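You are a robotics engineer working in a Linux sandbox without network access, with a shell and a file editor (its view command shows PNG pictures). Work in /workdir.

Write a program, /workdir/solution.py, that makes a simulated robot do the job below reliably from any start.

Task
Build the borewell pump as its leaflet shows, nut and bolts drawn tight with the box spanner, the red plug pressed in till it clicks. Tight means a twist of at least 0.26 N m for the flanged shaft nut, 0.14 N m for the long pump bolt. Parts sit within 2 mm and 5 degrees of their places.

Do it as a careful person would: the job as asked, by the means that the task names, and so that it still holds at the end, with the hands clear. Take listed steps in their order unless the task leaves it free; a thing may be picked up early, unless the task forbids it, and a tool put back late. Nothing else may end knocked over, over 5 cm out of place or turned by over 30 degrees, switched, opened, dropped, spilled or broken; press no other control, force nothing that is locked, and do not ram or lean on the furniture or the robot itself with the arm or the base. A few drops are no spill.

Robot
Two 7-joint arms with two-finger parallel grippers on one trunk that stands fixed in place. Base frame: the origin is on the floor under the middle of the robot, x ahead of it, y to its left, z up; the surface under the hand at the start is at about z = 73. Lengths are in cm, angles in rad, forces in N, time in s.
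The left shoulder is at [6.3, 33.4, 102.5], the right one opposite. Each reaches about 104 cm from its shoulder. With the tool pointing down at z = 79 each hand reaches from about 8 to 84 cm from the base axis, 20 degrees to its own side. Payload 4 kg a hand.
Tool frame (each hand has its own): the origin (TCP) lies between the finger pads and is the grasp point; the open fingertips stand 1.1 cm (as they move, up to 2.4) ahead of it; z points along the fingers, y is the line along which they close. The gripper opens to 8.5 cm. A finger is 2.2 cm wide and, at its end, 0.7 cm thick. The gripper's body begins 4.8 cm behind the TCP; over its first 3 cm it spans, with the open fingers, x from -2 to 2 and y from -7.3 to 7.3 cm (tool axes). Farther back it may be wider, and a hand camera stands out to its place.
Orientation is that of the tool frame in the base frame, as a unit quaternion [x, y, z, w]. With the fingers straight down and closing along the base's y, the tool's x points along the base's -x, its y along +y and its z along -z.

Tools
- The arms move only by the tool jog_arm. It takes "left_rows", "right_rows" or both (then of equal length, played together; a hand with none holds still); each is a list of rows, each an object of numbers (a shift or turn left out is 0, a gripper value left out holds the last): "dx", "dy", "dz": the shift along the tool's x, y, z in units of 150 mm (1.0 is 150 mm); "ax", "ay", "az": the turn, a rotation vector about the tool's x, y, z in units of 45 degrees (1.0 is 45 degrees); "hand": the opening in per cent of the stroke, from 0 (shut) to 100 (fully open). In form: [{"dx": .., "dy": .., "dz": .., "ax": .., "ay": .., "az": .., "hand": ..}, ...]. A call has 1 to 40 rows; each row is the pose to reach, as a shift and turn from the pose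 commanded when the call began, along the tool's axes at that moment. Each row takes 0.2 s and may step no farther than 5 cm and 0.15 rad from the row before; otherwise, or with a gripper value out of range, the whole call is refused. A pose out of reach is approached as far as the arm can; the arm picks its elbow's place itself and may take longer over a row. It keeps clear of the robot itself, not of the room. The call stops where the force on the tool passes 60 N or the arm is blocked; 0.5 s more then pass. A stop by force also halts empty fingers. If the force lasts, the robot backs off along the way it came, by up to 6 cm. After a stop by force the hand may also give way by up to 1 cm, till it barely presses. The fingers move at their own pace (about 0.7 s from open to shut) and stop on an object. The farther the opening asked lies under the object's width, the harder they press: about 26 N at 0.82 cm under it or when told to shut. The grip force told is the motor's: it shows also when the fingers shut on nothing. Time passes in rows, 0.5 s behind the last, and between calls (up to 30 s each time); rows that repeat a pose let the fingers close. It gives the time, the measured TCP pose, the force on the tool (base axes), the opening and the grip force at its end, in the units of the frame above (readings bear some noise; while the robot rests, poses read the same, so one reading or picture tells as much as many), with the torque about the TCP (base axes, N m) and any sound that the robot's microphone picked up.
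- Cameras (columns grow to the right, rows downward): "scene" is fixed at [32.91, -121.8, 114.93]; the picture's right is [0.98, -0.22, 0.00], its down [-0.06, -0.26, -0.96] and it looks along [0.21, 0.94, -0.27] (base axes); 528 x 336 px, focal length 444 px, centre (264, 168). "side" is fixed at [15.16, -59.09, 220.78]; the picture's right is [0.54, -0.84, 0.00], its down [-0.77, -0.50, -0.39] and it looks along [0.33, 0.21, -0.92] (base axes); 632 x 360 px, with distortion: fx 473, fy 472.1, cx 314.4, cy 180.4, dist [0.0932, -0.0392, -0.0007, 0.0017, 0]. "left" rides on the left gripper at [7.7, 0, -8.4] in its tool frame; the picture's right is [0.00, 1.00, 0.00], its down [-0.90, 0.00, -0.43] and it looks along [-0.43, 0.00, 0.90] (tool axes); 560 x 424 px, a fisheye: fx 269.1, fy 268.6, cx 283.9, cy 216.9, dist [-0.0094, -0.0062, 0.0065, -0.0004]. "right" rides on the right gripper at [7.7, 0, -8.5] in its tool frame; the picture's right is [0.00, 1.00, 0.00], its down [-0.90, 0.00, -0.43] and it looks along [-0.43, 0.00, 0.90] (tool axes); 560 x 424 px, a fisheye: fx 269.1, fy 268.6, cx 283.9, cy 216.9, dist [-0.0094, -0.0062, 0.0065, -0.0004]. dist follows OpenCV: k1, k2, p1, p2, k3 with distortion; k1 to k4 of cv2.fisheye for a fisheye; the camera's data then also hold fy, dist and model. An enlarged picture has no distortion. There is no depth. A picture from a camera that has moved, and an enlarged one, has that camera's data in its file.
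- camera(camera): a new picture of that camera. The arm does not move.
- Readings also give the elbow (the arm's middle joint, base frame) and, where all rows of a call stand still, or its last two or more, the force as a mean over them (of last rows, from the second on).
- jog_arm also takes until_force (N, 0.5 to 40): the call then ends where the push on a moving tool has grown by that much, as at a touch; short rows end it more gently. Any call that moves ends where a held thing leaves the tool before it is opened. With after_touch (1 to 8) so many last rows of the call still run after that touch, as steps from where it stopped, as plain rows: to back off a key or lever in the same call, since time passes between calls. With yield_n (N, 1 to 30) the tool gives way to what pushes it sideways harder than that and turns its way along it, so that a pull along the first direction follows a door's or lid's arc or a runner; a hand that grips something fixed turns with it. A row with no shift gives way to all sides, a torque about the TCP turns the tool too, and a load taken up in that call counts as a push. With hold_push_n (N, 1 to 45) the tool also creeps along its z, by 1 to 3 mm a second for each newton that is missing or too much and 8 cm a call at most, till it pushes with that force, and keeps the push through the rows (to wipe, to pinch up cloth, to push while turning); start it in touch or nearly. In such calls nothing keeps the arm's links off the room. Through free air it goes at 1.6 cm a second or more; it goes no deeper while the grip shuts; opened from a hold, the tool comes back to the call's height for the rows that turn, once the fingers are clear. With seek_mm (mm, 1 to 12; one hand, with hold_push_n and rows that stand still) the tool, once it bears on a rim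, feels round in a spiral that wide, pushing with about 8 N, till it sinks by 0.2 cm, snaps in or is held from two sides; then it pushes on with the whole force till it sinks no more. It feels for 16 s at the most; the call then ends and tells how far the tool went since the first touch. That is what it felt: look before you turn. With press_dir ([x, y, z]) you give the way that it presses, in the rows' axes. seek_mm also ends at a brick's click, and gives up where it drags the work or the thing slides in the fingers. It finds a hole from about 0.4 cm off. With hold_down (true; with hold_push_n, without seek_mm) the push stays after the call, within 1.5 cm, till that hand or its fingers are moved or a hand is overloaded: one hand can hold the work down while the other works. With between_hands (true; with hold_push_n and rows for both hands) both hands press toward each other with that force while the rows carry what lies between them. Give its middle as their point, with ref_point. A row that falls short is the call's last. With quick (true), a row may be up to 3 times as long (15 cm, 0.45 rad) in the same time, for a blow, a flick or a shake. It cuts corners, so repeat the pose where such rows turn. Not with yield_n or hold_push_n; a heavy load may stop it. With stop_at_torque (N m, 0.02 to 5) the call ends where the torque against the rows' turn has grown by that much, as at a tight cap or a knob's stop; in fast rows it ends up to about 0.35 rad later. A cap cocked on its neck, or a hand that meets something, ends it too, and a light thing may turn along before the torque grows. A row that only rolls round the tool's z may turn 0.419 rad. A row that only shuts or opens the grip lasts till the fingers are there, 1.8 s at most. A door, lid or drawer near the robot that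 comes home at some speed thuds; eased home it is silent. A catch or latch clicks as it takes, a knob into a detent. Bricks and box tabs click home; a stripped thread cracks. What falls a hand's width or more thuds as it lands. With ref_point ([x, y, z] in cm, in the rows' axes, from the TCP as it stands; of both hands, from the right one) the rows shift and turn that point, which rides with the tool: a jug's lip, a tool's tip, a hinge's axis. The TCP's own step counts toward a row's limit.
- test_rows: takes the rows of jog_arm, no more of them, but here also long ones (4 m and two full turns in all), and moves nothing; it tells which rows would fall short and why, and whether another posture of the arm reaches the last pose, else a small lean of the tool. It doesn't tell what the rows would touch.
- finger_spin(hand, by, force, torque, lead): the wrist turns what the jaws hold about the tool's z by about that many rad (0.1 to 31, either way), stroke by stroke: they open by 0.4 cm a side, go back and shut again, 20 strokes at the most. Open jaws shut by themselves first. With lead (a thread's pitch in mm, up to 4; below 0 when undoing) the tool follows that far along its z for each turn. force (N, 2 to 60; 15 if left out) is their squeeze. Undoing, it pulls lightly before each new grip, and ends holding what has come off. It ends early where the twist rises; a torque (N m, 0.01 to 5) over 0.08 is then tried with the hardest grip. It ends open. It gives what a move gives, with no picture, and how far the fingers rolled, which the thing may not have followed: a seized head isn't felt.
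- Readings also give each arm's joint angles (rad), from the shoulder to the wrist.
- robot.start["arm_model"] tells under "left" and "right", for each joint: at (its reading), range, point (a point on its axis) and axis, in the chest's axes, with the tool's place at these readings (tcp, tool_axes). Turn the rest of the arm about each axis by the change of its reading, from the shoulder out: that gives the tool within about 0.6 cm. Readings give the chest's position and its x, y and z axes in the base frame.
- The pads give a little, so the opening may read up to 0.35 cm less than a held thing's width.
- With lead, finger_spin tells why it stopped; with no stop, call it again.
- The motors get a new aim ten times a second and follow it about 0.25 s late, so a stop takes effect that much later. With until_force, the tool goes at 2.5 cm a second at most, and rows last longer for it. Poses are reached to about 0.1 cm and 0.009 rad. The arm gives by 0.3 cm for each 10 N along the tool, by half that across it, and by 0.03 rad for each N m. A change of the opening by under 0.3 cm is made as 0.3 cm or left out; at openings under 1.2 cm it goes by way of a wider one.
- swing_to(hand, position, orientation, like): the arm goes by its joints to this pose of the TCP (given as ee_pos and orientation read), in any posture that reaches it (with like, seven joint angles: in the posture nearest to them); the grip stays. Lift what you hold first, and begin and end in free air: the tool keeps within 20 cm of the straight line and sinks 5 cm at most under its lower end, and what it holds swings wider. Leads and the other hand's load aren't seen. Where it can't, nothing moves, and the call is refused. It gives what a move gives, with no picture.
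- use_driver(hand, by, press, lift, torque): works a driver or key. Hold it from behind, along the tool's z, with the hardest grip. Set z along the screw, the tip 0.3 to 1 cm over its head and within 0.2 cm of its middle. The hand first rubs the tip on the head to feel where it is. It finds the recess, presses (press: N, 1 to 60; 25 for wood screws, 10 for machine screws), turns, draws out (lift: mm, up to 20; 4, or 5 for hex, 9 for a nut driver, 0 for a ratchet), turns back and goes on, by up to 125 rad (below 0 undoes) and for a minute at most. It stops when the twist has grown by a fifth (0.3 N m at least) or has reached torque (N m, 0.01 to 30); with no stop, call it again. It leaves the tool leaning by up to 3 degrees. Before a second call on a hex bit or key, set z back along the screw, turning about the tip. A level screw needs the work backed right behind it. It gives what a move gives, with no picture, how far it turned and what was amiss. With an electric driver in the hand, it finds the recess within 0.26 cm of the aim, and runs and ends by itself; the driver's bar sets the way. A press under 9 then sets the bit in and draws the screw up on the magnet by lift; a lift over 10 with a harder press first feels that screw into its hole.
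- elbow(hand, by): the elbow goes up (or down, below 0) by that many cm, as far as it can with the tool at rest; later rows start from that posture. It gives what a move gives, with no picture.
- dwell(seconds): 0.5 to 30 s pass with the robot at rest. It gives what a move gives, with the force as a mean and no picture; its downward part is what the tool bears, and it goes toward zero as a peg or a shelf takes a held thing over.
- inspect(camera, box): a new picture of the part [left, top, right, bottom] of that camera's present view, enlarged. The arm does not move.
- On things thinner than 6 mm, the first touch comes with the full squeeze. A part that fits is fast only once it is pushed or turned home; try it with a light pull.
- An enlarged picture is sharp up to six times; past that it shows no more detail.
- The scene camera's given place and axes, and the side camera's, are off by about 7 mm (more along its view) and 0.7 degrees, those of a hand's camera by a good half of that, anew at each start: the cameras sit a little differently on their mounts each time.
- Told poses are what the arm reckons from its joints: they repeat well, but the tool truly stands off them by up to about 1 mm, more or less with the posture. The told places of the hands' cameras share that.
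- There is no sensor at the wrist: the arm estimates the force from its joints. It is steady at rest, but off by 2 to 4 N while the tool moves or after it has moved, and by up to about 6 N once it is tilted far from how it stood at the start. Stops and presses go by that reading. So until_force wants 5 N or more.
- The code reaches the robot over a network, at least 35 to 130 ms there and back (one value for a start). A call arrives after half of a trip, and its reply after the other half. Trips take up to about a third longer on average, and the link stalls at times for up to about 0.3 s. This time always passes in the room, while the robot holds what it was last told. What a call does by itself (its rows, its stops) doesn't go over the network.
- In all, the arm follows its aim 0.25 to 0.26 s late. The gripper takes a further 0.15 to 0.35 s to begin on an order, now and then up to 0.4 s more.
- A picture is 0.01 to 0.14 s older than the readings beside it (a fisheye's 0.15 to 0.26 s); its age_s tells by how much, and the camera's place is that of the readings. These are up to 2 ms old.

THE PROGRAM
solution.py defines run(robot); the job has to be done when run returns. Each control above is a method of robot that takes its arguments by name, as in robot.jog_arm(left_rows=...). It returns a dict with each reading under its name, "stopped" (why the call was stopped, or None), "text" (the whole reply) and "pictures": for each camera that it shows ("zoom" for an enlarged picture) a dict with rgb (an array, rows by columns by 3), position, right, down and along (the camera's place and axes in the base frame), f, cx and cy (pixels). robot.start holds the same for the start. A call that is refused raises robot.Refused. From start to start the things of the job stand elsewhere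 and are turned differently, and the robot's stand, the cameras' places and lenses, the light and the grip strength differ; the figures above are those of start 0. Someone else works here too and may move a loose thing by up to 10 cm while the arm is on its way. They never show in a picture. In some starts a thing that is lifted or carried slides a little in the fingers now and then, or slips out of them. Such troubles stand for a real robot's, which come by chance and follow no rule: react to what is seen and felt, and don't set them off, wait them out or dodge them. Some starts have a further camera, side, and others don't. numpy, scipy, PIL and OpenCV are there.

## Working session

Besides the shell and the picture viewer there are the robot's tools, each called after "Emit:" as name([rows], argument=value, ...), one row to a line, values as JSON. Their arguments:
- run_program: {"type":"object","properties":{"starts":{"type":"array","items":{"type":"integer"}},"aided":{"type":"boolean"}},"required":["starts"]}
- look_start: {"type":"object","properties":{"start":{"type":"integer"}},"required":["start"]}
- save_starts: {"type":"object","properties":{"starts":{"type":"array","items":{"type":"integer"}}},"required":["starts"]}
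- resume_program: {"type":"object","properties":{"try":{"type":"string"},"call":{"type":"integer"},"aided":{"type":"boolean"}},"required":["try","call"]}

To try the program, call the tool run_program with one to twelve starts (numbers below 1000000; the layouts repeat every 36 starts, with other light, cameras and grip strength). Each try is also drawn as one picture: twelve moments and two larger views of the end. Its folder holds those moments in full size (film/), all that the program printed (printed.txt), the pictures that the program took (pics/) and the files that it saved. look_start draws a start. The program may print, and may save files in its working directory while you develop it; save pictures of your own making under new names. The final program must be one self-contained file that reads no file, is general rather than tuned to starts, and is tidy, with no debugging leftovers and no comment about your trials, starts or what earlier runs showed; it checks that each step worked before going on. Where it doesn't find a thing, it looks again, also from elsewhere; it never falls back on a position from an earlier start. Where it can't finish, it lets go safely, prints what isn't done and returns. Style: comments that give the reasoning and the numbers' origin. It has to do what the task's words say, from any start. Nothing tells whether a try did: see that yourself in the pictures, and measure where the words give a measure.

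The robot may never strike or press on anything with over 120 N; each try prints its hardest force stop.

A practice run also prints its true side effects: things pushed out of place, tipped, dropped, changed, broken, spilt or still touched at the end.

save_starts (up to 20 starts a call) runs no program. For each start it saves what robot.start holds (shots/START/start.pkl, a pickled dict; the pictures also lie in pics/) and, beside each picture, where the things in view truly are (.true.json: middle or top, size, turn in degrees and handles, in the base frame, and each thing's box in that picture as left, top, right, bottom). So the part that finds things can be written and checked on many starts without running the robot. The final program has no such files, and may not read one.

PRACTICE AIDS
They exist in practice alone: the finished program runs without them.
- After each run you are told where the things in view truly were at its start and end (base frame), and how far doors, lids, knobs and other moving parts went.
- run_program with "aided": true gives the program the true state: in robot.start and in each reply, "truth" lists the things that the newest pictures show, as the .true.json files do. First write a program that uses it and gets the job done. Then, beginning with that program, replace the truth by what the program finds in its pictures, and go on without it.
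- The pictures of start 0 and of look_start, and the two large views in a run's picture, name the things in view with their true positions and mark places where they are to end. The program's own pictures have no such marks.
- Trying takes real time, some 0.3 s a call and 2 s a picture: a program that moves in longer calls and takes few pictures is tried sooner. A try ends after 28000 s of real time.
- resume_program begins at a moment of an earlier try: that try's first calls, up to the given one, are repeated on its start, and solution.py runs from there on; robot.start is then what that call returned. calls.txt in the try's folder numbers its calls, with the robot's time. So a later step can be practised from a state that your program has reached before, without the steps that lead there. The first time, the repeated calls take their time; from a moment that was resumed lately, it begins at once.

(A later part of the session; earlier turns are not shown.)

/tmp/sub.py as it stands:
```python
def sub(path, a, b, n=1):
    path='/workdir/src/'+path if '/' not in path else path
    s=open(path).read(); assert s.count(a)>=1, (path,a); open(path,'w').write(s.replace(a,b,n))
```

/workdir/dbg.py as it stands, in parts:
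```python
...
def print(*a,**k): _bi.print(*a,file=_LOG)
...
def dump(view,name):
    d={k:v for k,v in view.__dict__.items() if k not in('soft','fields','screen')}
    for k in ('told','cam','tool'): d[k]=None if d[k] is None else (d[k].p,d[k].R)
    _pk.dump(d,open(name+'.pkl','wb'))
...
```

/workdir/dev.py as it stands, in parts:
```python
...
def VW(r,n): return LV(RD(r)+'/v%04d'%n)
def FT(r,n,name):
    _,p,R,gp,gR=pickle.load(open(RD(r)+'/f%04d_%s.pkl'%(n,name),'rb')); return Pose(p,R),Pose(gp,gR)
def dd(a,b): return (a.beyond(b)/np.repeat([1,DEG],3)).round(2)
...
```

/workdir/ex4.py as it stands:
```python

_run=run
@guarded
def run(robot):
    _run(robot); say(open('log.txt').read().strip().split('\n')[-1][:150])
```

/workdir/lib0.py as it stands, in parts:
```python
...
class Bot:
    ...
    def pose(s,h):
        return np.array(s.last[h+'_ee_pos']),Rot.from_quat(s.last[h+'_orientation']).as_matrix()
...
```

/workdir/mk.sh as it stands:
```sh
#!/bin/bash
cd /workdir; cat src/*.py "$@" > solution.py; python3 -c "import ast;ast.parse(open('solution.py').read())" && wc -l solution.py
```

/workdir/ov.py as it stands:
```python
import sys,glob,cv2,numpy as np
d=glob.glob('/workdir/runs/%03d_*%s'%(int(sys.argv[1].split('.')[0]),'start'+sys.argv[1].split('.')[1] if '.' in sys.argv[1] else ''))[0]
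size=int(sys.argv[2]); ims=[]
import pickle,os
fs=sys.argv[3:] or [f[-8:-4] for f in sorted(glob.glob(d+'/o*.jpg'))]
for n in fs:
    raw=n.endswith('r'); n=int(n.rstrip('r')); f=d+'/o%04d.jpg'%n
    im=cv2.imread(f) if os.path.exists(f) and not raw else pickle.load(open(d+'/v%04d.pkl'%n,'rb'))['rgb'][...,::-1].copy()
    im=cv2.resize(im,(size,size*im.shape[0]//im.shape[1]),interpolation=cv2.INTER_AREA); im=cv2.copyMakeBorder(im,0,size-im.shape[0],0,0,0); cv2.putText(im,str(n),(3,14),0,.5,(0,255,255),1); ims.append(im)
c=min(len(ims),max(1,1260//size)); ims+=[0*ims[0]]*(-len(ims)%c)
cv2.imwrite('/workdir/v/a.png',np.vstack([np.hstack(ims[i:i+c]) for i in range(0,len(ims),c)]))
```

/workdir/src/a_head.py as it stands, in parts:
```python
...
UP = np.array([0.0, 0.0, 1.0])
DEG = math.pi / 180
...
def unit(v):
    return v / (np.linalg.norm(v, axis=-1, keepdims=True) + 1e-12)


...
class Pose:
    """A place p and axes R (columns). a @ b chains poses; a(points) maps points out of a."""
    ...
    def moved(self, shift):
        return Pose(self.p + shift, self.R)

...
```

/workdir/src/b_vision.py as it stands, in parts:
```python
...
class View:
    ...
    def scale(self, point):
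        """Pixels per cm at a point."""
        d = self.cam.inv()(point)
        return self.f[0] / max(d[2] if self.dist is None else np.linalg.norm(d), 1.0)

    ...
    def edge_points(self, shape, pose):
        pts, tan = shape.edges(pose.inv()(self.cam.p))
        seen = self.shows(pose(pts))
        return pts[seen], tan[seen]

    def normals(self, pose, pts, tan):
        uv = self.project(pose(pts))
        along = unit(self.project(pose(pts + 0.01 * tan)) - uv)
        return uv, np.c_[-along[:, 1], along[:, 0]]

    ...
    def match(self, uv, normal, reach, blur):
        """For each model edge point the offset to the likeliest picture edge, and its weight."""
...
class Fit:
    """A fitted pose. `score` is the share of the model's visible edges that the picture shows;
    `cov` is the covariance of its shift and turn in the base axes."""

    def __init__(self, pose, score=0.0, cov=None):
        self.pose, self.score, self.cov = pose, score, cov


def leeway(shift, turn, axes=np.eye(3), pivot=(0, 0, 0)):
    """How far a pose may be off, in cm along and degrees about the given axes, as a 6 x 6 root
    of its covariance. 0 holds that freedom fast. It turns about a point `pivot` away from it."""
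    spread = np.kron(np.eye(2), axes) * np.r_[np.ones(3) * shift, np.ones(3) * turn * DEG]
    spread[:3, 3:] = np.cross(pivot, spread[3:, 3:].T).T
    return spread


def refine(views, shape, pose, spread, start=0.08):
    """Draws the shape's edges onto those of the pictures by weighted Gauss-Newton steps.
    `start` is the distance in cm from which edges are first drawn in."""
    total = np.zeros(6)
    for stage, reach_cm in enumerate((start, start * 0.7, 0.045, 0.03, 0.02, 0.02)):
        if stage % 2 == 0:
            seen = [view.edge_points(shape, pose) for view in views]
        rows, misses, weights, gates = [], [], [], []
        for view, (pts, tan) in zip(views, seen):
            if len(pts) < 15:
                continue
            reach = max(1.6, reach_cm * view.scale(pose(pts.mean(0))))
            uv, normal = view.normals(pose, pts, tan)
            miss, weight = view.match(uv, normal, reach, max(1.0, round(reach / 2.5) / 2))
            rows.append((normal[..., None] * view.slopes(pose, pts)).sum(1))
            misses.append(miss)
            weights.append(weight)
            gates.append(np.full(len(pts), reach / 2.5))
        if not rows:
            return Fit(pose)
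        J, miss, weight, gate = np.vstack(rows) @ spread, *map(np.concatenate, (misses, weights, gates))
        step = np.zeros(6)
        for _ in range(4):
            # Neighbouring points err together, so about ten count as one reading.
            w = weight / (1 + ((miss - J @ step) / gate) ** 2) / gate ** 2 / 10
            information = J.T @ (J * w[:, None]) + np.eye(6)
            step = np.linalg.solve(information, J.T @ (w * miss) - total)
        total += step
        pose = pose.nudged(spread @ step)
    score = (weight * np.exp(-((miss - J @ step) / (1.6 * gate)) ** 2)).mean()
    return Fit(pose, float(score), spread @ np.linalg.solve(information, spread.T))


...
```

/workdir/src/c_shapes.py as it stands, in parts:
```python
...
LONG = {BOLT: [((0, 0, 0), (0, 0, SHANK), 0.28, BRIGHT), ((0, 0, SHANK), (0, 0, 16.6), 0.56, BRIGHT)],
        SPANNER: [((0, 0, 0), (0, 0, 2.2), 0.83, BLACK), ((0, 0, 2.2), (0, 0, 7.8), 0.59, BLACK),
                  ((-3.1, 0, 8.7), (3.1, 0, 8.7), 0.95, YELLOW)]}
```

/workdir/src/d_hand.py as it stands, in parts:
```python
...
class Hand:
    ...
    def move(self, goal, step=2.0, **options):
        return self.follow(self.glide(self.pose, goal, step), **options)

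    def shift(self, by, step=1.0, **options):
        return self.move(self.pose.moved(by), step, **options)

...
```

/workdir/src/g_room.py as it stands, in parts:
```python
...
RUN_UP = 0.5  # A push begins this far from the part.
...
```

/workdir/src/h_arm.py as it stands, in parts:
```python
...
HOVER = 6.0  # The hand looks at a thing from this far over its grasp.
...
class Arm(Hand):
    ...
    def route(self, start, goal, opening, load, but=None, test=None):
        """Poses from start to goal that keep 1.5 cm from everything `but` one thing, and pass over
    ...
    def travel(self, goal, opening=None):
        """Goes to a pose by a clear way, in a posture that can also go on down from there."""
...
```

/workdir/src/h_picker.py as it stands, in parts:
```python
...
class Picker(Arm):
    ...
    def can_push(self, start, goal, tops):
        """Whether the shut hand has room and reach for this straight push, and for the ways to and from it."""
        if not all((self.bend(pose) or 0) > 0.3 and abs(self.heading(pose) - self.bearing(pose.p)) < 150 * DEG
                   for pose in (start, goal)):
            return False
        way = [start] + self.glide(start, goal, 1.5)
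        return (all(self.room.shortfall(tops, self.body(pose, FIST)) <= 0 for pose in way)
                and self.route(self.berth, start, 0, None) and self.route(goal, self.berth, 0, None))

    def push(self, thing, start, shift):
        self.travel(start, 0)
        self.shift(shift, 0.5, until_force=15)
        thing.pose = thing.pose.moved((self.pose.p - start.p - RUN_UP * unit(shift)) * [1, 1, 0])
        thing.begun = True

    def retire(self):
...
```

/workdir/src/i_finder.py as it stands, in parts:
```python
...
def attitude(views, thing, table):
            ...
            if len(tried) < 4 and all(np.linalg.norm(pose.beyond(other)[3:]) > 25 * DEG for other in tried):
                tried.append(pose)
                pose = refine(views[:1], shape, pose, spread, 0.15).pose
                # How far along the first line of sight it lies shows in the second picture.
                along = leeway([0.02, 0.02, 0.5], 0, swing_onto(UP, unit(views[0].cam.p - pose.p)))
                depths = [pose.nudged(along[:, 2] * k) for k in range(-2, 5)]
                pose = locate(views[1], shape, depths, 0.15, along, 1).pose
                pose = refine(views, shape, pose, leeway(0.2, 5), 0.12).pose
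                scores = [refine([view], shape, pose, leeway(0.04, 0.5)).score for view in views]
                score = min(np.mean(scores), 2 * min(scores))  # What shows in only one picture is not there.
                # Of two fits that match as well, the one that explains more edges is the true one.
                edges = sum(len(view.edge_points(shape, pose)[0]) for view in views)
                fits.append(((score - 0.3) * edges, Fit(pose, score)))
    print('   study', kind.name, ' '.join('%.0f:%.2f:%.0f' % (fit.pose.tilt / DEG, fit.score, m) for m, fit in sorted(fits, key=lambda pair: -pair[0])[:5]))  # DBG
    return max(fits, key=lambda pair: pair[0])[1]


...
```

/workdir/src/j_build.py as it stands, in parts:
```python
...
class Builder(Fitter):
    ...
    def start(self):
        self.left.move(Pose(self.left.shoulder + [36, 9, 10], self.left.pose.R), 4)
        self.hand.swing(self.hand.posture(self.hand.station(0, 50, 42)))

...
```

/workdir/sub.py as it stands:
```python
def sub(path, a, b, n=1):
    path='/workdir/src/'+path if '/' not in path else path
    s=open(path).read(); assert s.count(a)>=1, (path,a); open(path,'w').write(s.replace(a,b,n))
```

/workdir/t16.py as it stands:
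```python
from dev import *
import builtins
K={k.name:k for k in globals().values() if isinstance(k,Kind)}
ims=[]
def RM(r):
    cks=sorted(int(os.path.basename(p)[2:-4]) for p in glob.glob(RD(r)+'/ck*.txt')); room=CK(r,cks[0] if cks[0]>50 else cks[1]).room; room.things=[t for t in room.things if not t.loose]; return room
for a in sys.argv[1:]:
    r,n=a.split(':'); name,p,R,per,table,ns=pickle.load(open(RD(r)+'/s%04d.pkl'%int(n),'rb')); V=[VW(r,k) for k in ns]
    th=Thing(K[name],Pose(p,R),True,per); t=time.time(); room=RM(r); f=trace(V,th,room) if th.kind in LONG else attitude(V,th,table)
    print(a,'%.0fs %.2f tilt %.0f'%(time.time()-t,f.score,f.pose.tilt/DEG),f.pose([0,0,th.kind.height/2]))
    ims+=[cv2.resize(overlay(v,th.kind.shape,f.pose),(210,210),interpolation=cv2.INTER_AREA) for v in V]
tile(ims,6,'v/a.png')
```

```bash
cd /workdir; cat dev.py; cat > t21.py <<'EOF'
from dev import *
K={k.name:k for k in globals().values() if isinstance(k,Kind)}
KN={v:k for k,v in globals().items() if isinstance(v,Kind)}
def weak(view,shape,pose):
    f=refine([view],shape,pose,leeway(0.04,0.5)); pose=f.pose
    pts,tan=view.edge_points(shape,pose)
    if len(pts)<15: return 0,0
    reach=max(1.6,0.02*view.scale(pose(pts.mean(0)))); uv,normal=view.normals(pose,pts,tan)
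    miss,w=view.match(uv,normal,reach,max(1.0,round(reach/2.5)/2)); s=w*np.exp(-(miss/(1.6*reach/2.5))**2)
    a=np.arange(0,180,15)*DEG; c=(normal@np.array([np.cos(a),np.sin(a)]))**4
    return f.score,((s@c)/c.sum(0)).min()
out=[]
for p in sorted(glob.glob('runs/0[5-7]*/s*.pkl')):
    d=os.path.dirname(p); r='%d.%s'%(int(os.path.basename(d)[:3]),d.split('start')[1])
    try:
        name,pp,R,per,table,ns=pickle.load(open(p,'rb')); k=K[name]
        if k in LONG: continue
        _,fp,fR,_,_=pickle.load(open(d+'/f%04d_%s.pkl'%(ns[0],KN[k]),'rb')); pose=Pose(fp,fR)
        sw=np.array([weak(VW(r,n),k.shape,pose) for n in ns])
    except Exception as e: print(p,repr(e)); continue
    sc=min(sw[:,0].mean(),2*sw[:,0].min())
    out.append((r,ns,name,fp,fR,sc,sw[:,1].mean(),pose.tilt/DEG))
pickle.dump(out,open('/tmp/t21.pkl','wb'))
print(len(out))
for o in sorted(out,key=lambda o:o[6]):
    if o[5]>0.33 and o[6]<0.36: print(o[0],o[1],o[2],'%.2f weak %.2f tilt %.0f'%o[5:])
EOF
time python3 t21.py
```

```text
import pickle, glob, json, sys, os, time
import numpy as np, cv2
np.set_printoptions(precision=3,suppress=True,linewidth=160)
for f in sorted(glob.glob('/workdir/src/*.py')): exec(compile(open(f).read(),f,'exec'))
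def L(f): return pickle.load(open(f+'.pkl','rb'))
def overlay(view,shape,pose,gain=1.0,up=1,col=(0,255,0),im=None):
    if im is None:
        im=(255*(view.rgb/255.)**(1/gain)).astype(np.uint8)
        im=cv2.resize(im,None,fx=up,fy=up,interpolation=cv2.INTER_CUBIC)
    pts,_=view.edge_points(shape,pose)
    for u,v in (view.project(pose(pts))+0.5)*up-0.5:
        cv2.circle(im,(int(round(u*8)),int(round(v*8))),7,col,-1,cv2.LINE_AA,3)
    return im
def tile(ims,cols,out):
    h=max(i.shape[0] for i in ims); w=max(i.shape[1] for i in ims); R=(len(ims)+cols-1)//cols
    S=np.zeros((h*R,w*cols,3),np.uint8)
    for k,i in enumerate(ims): S[(k//cols)*h:(k//cols)*h+i.shape[0],(k%cols)*w:(k%cols)*w+i.shape[1]]=i
    cv2.imwrite(out,S[...,::-1])
def label(im,t): cv2.putText(im,t,(4,14),0,0.5,(255,255,0),1,cv2.LINE_AA); return im
def P6(x): return Pose(x[:3],spin(x[3:]))
def bundle(pics,build,D,poses,pose_of,pose_sig,fix0=None,fix_sig=(.4,.4,.4,.007,.007,.007),dsig=0.15,fixed=(),tool_sig=(.03,.0005),reach=(0.12,0.08,0.05,0.03,0.02,0.02),tools=None,verbose=True):
    "dims D (dict), object poses (list), pose_of[view]; returns D,poses,fix,views"
    keys=[k for k in D if k not in fixed]; D=dict(D); D0=dict(D); fix=fix0 or Pose([0,0,0])
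    nv=len(pics); err=[Pose([0,0,0]) for _ in pics]
    sig=np.r_[fix_sig,np.tile(pose_sig,len(poses)) if np.ndim(pose_sig)==1 else np.ravel(pose_sig),np.tile([tool_sig[0]]*3+[tool_sig[1]]*3,nv),[dsig]*len(keys)]
    tot=np.zeros(len(sig)); views=[View(p,None,*(tools[i] if tools else ())) for i,p in enumerate(pics)]
    def state(x):
        f=fix@P6(x[:6]); ps=[Pose(p.p+x[6+6*i:9+6*i],spin(x[9+6*i:12+6*i])@p.R) for i,p in enumerate(poses)]
        o=6+6*len(poses); es=[e@P6(x[o+6*i:o+6*i+6]) for i,e in enumerate(err)]
        d=dict(D); d.update({k:D[k]+x[o+6*nv+i] for i,k in enumerate(keys)})
        return f,ps,es,d
    for rc in reach:
        s=build(D); obs=[]
        for i,v in enumerate(views):
            v.cam=v.told@fix@err[i]; pose=poses[pose_of[i]]
            idx=np.nonzero(~s.hides(s.off,pose.inv()(v.cam.p))&v.shows(pose(s.pts)))[0]
            R=max(1.6,rc*v.scale(pose(s.pts[idx].mean(0))))
            uv,n=v.normals(pose,s.pts[idx],s.tan[idx]); m,w=v.match(uv,n,R,max(1.0,round(R/2.5)/2))
            obs.append((idx,uv+n*m[:,None],n,w,R/2.5))
        def res(x,dims=False):
            f,ps,es,d=state(x); pts=build(d).pts if dims else s.pts
            if len(pts)!=len(s.pts): return None
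            return np.concatenate([((v.project(ps[pose_of[i]](pts[o[0]]),v.told@f@es[i])-o[1])*o[2]).sum(1) for i,(v,o) in enumerate(zip(views,obs))])
        r0=res(tot*0); Jm=np.zeros((len(r0),len(sig)))
        for j in range(len(sig)):
            if sig[j]>0:
                for e in (1e-5,-1e-5):
                    x=np.zeros(len(sig)); x[j]=e; r=res(x,j>=len(sig)-len(keys))
                    if r is not None: Jm[:,j]=(r-r0)/e*sig[j]; break
        W=np.concatenate([o[3] for o in obs]); G=np.concatenate([np.full(len(o[3]),o[4]) for o in obs]); st=np.zeros(len(sig))
        for _ in range(5):
            w=W/(1+((r0+Jm@st)/G)**2)/G**2/10
            H=Jm.T@(Jm*w[:,None])+np.eye(len(sig))
            st=np.linalg.solve(H,-Jm.T@(w*r0)-tot)
        tot+=st; fix,poses,err,D=state(st*sig); left=r0+Jm@st
    sd=np.sqrt(np.diag(np.linalg.inv(H)))*sig
    for i,v in enumerate(views): v.cam=v.told@fix@err[i]
    if verbose:
        print('score %.2f'%(W*np.exp(-(left/1.6/G)**2)).mean(),'fix',fix.p,Rotation.from_matrix(fix.R).as_rotvec()/DEG,'sd',sd[:3],sd[3:6]/DEG)
        print({k:round(D[k],3) for k in D}); print('  sd',{k:round(sd[len(sig)-len(keys)+i],3) for i,k in enumerate(keys) if sd[len(sig)-len(keys)+i]>0.015})
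    return D,poses,fix,views,err
np.set_printoptions(legacy='1.25')
def rect(view,O,U,V,ur,vr,s=100,gain=1.0,step=0.5):
    u=np.arange(ur[0],ur[1],1/s); v=np.arange(vr[1],vr[0],-1/s)
    P=np.array(O,float)+u[None,:,None]*np.array(U,float)+v[:,None,None]*np.array(V,float)
    im=cv2.remap(view.rgb,view.project(P).astype(np.float32),None,cv2.INTER_CUBIC)
    if gain!=1: im=(255*(im/255.)**(1/gain)).astype(np.uint8)
    o=im.copy()
    for g in np.arange(np.ceil(ur[0]/step)*step,ur[1],step):
        x=int(round((g-ur[0])*s)); cv2.line(o,(x,0),(x,len(v)),(0,255,255),1)
    for g in np.arange(np.ceil(vr[0]/step)*step,vr[1],step):
        y=int(round((vr[1]-g)*s)); cv2.line(o,(0,y),(len(u),y),(0,255,255),1)
    im=cv2.addWeighted(im,0.75,o,0.25,0)
    for g in np.arange(np.ceil(ur[0]/step/2)*step*2,ur[1],step*2): cv2.putText(im,'%g'%g,(int((g-ur[0])*s)+2,10),0,0.35,(255,0,255),1)
    for g in np.arange(np.ceil(vr[0]/step/2)*step*2,vr[1],step*2): cv2.putText(im,'%g'%g,(2,int((vr[1]-g)*s)-2),0,0.35,(255,0,255),1)
    return im
def ray(view,uv):
    x=(np.array(uv,float)-view.centre)/view.f
    return unit(view.cam.R@np.r_[x,1])
def tri(*obs):
    A=0;b=0
    for v,uv in obs:
        d=ray(v,uv); M=np.eye(3)-np.outer(d,d); A=A+M; b=b+M@v.cam.p
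    return np.linalg.solve(A,b)
def onz(v,uv,z):
    d=ray(v,uv); return v.cam.p+d*(z-v.cam.p[2])/d[2]
def LV(f):
    d=pickle.load(open(f if f.endswith('.pkl') else f+'.pkl','rb')); v=View.__new__(View); v.screen=None; v.__dict__.update(d); v.soft={}; v.fields={}
    for k in ('told','cam','tool'):
        if d[k] is not None: setattr(v,k,Pose(*d[k]))
    return v
def truth(k):
    T={}
    for f in glob.glob('/workdir/shots/%d/pics/*.true.json'%k):
        for t in json.load(open(f))['things']: T[(t['name'],tuple(t['centre']))]=t
    return list(T.values())
def RD(r):
    r=str(r); return glob.glob('/workdir/runs/%03d_*%s'%(int(r.split('.')[0]),'start'+r.split('.')[1] if '.' in r else ''))[0]
def VW(r,n): return LV(RD(r)+'/v%04d'%n)
def FT(r,n,name):
    _,p,R,gp,gR=pickle.load(open(RD(r)+'/f%04d_%s.pkl'%(n,name),'rb')); return Pose(p,R),Pose(gp,gR)
def dd(a,b): return (a.beyond(b)/np.repeat([1,DEG],3)).round(2)
def CK(r,n):
    import base64,zlib
    K={k:v for k,v in globals().items() if isinstance(v,Kind)}
    def dec(x):
        if isinstance(x,list): return [dec(v) for v in x]
        if x[0]=='K': return K[x[1]]
        if x[0]=='V': return x[1]
        if x[0]=='S': return {dec(v) for v in x[1]}
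        if x[0]=='D': return {dec(k):dec(v) for k,v in x[1]}
        c=globals()[{'Fitter':'Builder','Arm':'Picker'}.get(x[1],x[1])]; o=c.__new__(c); o.__dict__.update({k:dec(v) for k,v in x[2].items()}); return o
    f=dec(pickle.loads(zlib.decompress(base64.b64decode(open(RD(r)+'/ck%d.txt'%n).read())))[1]); f.hand.room=f.room
    if hasattr(f,'left'): f.left.room=f.room
    return f
def plan_map(f,out='/workdir/v/a.png',margin=0.0,extra=()):
    t=f.room.heights(margin,0)-f.room.table; im=cv2.applyColorMap(np.uint8(np.clip(np.sqrt(t)*55,0,255)),cv2.COLORMAP_TURBO)
    px=lambda p:tuple(int(v) for v in np.rint((np.array(p[:2])-f.room.CORNER)/GRAIN))
    cv2.polylines(im,[np.int32((f.room.edge.reshape(-1,2)-f.room.CORNER)/GRAIN)],True,(255,255,255))
    for P in extra:
        for p in P: cv2.circle(im,px(p),0,(255,255,255))
    x0,y0=px((20,-90)); x1,y1=px((100,35)); cv2.imwrite(out,np.ascontiguousarray(im[y0:y1,x0:x1].transpose(1,0,2)[::-1,::-1]))
687
71.83 [673, 677] head 0.39 weak 0.03 tilt 93
59.11 [575, 579] sleeve 0.58 weak 0.03 tilt 90
71.83 [693, 697] head 0.42 weak 0.04 tilt 90
59.11 [542, 546] sleeve 0.56 weak 0.04 tilt 90
71.83 [720, 724] head 0.43 weak 0.05 tilt 91
59.11 [567, 571] sleeve 0.58 weak 0.05 tilt 90
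57.13 [156, 165] washer 0.34 weak 0.11 tilt 90
66.52 [1053, 1057] impeller 0.38 weak 0.14 tilt 91
66.52 [1546, 1550] impeller 0.36 weak 0.14 tilt 89
66.52 [1566, 1570] impeller 0.38 weak 0.16 tilt 90
66.52 [1470, 1478] impeller 0.35 weak 0.16 tilt 89
66.52 [1033, 1037] impeller 0.36 weak 0.16 tilt 89
66.52 [894, 898] impeller 0.37 weak 0.17 tilt 90
66.52 [275, 279] impeller 0.39 weak 0.17 tilt 90
66.52 [914, 918] impeller 0.36 weak 0.17 tilt 91
66.52 [870, 878] impeller 0.35 weak 0.17 tilt 89
66.52 [1174, 1181] impeller 0.36 weak 0.18 tilt 89
66.52 [853, 860] impeller 0.35 weak 0.18 tilt 89
66.52 [512, 516] impeller 0.37 weak 0.18 tilt 89
66.52 [1528, 1536] impeller 0.37 weak 0.19 tilt 92
66.52 [532, 536] impeller 0.38 weak 0.19 tilt 90
66.52 [1510, 1518] impeller 0.36 weak 0.20 tilt 89
66.52 [498, 502] impeller 0.37 weak 0.23 tilt 89
66.52 [1138, 1142] impeller 0.33 weak 0.24 tilt 20
66.52 [997, 1001] impeller 0.33 weak 0.26 tilt 20
66.52 [239, 243] impeller 0.33 weak 0.28 tilt 16
66.52 [615, 619] impeller 0.33 weak 0.28 tilt 19
58.18 [505, 509] nut 0.45 weak 0.28 tilt 117
51.4 [285, 288] nut 0.35 weak 0.29 tilt 4
57.13 [487, 491] washer 0.34 weak 0.29 tilt 28
58.18 [483, 487] nut 0.46 weak 0.29 tilt 117
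66.52 [1259, 1263] impeller 0.34 weak 0.29 tilt 17
66.52 [784, 788] impeller 0.34 weak 0.30 tilt 16
57.13 [203, 207] washer 0.36 weak 0.30 tilt 27
58.18 [595, 599] nut 0.37 weak 0.30 tilt 115
57.13 [802, 806] nut 0.43 weak 0.31 tilt 113
58.18 [629, 633] nut 0.37 weak 0.31 tilt 116
61.4 [288, 298] nut 0.37 weak 0.31 tilt 2
58.18 [402, 406] nut 0.43 weak 0.32 tilt 117
58.18 [458, 462] nut 0.45 weak 0.32 tilt 116
58.18 [427, 431] nut 0.47 weak 0.33 tilt 117
57.14 [261, 265] washer 0.71 weak 0.34 tilt 90
56.6 [84, 88] washer 0.46 weak 0.36 tilt 5
59.12 [460, 470] washer 0.42 weak 0.36 tilt 1
real	1m6.085s
user	0m52.281s
sys	0m7.724s
```

```bash
cd /workdir; python3 ov.py 59.11 210 542 546 567 571 575 579; cp v/a.png v/b.png; python3 ov.py 57.13 210 156 165 203 207 487 491; python3 -c "
import cv2,numpy as np
cv2.imwrite('v/a.png',np.vstack([cv2.imread('v/b.png'),cv2.imread('v/a.png')]))"; grep -n "#54[0-9]\|#5[5-9][0-9]\|turn \|missed" runs/059_start11/log.txt | cut -c1-150 | head -30
```

```text
7:   plan washer cost 4.2 lean 30 turn 30
11:   plan washer cost 4.1 lean 31 turn 30
20:   plan impeller cost 0.4 lean 30 turn 81
22:   plan impeller cost 0.4 lean 30 turn 81
29:   plan bowl cost 0.0 lean 30 turn 61
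33:   plan bowl cost 0.0 lean 30 turn 61
40:   plan impeller cost 0.0 lean 30 turn 61
42:   plan impeller cost 0.0 lean 30 turn 61
49:   plan bowl cost 0.0 lean 30 turn 60
53:   plan bowl cost 0.0 lean 30 turn 60
60:   plan impeller cost 0.0 lean 30 turn 60
62:   plan impeller cost 0.0 lean 30 turn 60
69:   plan bowl cost 0.4 lean 30 turn 60
71:   plan bowl cost 0.4 lean 30 turn 60
78:   plan impeller cost 0.7 lean 30 turn 40
80:   plan impeller cost 0.7 lean 30 turn 40
81:   missed 3.55 [0. 0. 0.]
82:   plan impeller cost 1.4 lean 30 turn 10
87:   plan impeller cost 3.3 lean 45 turn 0
91:   plan impeller cost 3.6 lean 30 turn -10
98:   plan bowl cost 0.6 lean 30 turn 70
100:   plan bowl cost 0.6 lean 30 turn 70
129:  #542,546 study sleeve 0.56 tilt 90 mid [74.9  -8.86 74.89] low 0.88
131:  #550,554 study valve body 0.65 tilt 0 mid [ 68.81 -17.17  74.83] low -0.17
132:   turn right valve body tilt 0 -> 0 lean 20 -> 20 head 75 turn 90 at [ 43.941 -19.737] drop 0.0
134:  #567,571 study sleeve 0.58 tilt 90 mid [74.89 -8.75 73.93] low -0.08
136:  #575,579 study sleeve 0.58 tilt 90 mid [75.   -8.13 74.61] low 0.60
140:  #583,594 study sleeve 0.18 tilt 89 mid [75.05 -7.87 76.22] low 2.20
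```

View /workdir/v/a.png

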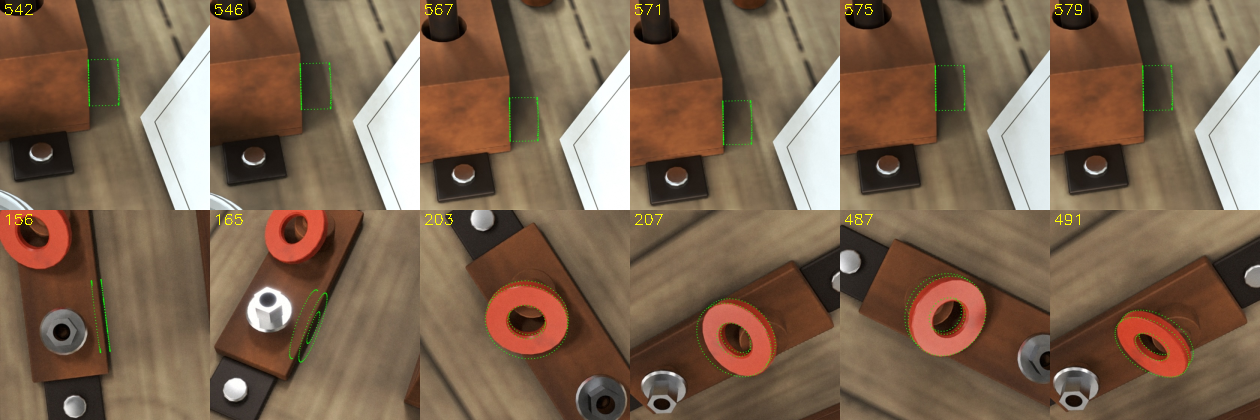

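```bash
cd /workdir; python3 - <<'EOF'
from sub import sub
sub('b_vision.py', '''    """A fitted pose. `score` is the share of the model's visible edges that the picture shows;
    `cov` is the covariance of its shift and turn in the base axes."""

    def __init__(self, pose, score=0.0, cov=None):
        self.pose, self.score, self.cov = pose, score, cov
''', '''    """A fitted pose. `score` is the share of the model's visible edges that the picture shows, and
    `least` that share among the edges that run the way in which it shows the fewest.
    `cov` is the covariance of its shift and turn in the base axes."""

    def __init__(self, pose, score=0.0, least=0.0, cov=None):
        self.pose, self.score, self.least, self.cov = pose, score, least, cov
''')
sub('b_vision.py', "rows, misses, weights, gates = [], [], [], []", "rows, normals, misses, weights, gates = [], [], [], [], []")
sub('b_vision.py', """            misses.append(miss)
""", """            normals.append(normal)
            misses.append(miss)
""")
sub('b_vision.py', """    score = (weight * np.exp(-((miss - J @ step) / (1.6 * gate)) ** 2)).mean()
    return Fit(pose, float(score), spread @ np.linalg.solve(information, spread.T))
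""", """    shown = weight * np.exp(-((miss - J @ step) / (1.6 * gate)) ** 2)
    facing = np.cos(np.arctan2(*np.vstack(normals).T)[:, None] - np.arange(0, 180, 15) * DEG) ** 4 + 1e-9
    return Fit(pose, float(shown.mean()), float((shown @ facing / facing.sum(0)).min()),
               spread @ np.linalg.solve(information, spread.T))
""")
sub('i_finder.py', """                scores = [refine([view], shape, pose, leeway(0.04, 0.5)).score for view in views]
                score = min(np.mean(scores), 2 * min(scores))  # What shows in only one picture is not there.
""", """                a, b = (refine([view], shape, pose, leeway(0.04, 0.5)) for view in views)
                # What shows in only one picture is not there; nor what shows only along one line, as on a seam.
                score = min((a.score + b.score) / 2, 2 * a.score, 2 * b.score, 0.85 * (a.least + b.least))
""")
sub('h_picker.py', """                and self.route(self.berth, start, 0, None) and self.route(goal, self.berth, 0, None))

    def push(self, thing, start, shift):
        self.travel(start, 0)
        self.shift(shift, 0.5, until_force=15)
        thing.pose = thing.pose.moved((self.pose.p - start.p - RUN_UP * unit(shift)) * [1, 1, 0])
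        thing.begun = True
""", """                and self.route(self.berth, start.moved(HOVER * UP), 0, None) and self.route(goal, self.berth, 0, None))

    def push(self, thing, start, shift):
        self.travel(start.moved(HOVER * UP), 0)
        self.move(start, 0.5, until_force=10)
        if math.dist(self.pose.p, start.p) > 0.5:  # The fingers have come down on something.
            self.shunned.append(start)
            thing.misses += 1
            self.shift(3 * UP)
            return
        self.shift(shift, 0.5, until_force=15)
        thing.pose = thing.pose.moved((self.pose.p - start.p - RUN_UP * unit(shift)) * [1, 1, 0])
        thing.begun = True
""")
EOF
grep -n "Fit(" src/*.py | cut -c1-170; grep -n "\.cov" src/*.py | cut -c1-150; python3 t16.py 71.83:673 71.83:720 59.11:542 57.14:261 58.18:505 61.4:288 59.12:460
```

```text
src/b_vision.py:306:            return Fit(pose)
src/b_vision.py:318:    return Fit(pose, float(shown.mean()), float((shown @ facing / facing.sum(0)).min()),
src/f_survey.py:65:    return Fit(pose, scores.max())
src/i_finder.py:56:                fits.append(((score - 0.3) * edges, Fit(pose, score)))
src/j_build.py:37:        return Fit(fit.pose.moved(self.base.p - pump.p), fit.score)
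src/b_vision.py:275:        self.pose, self.score, self.least, self.cov = pose, score, least, cov
src/e_calib.py:20:                noise = fit.cov + leeway(0.05, 0.07) ** 2
   study head 126:0.16:-170 114:0.16:-178 60:0.15:-197 164:0.16:-202 159:0.16:-204
71.83:673 66s 0.16 tilt 126 [ 56.924 -67.796  74.805]
   study head 126:0.15:-178 174:0.16:-204 125:0.13:-205 115:0.14:-209 158:0.15:-215
71.83:720 57s 0.15 tilt 126 [ 57.304 -68.431  74.39 ]
   study sleeve 56:0.35:13 19:0.22:-26 85:0.20:-27 67:0.21:-29 36:0.20:-30
59.11:542 6s 0.35 tilt 56 [ 71.717 -11.025  73.014]
   study washer 90:0.51:71 40:0.29:-2 90:0.26:-15 41:0.24:-16 56:0.24:-20
57.14:261 6s 0.51 tilt 90 [78.809 -3.463 75.392]
   study nut 117:0.45:85 117:0.44:79 117:0.43:71 160:0.21:-45 37:0.22:-48
58.18:505 29s 0.45 tilt 117 [ 65.17  -18.636  73.535]
   study nut 2:0.37:52 3:0.35:39 178:0.37:34 178:0.36:27 163:0.36:27
61.4:288 28s 0.37 tilt 2 [ 68.707 -13.283  74.734]
   study washer 1:0.42:45 16:0.38:29 16:0.38:28 18:0.30:-1 91:0.28:-6
59.12:460 5s 0.42 tilt 1 [61.573  2.097 73.028]
```

```bash
cd /workdir; ./mk.sh dbg.py ex4.py; cat ev.sh
```

```text
2350 solution.py
#!/bin/bash
# ev.sh RUN : events per start
for d in $(ls -dv /workdir/runs/$(printf %03d $1)_*); do l=$d/log.txt
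echo "- ${d##*start}: stock $(grep -c ' stock' $l) short[$(awk '$1=="short" && $2>0.25{printf "%s ",$2}' $l)] nosink $(awk '$1=="sunk" && $2<0.33' $l | wc -l) $(grep -E "^SLIP|^AGAIN|missed|^   push |fish|turn (left|right)|Stopped|Traceback" $l | sed -E 's/ keeps slipping.*//; s/ +/ /g; s/ lean .*//; s/\[.*//; s/SLIP the/SLIP/; s/ tilt//' | tr '\n' ';' | cut -c1-400)"; done
```

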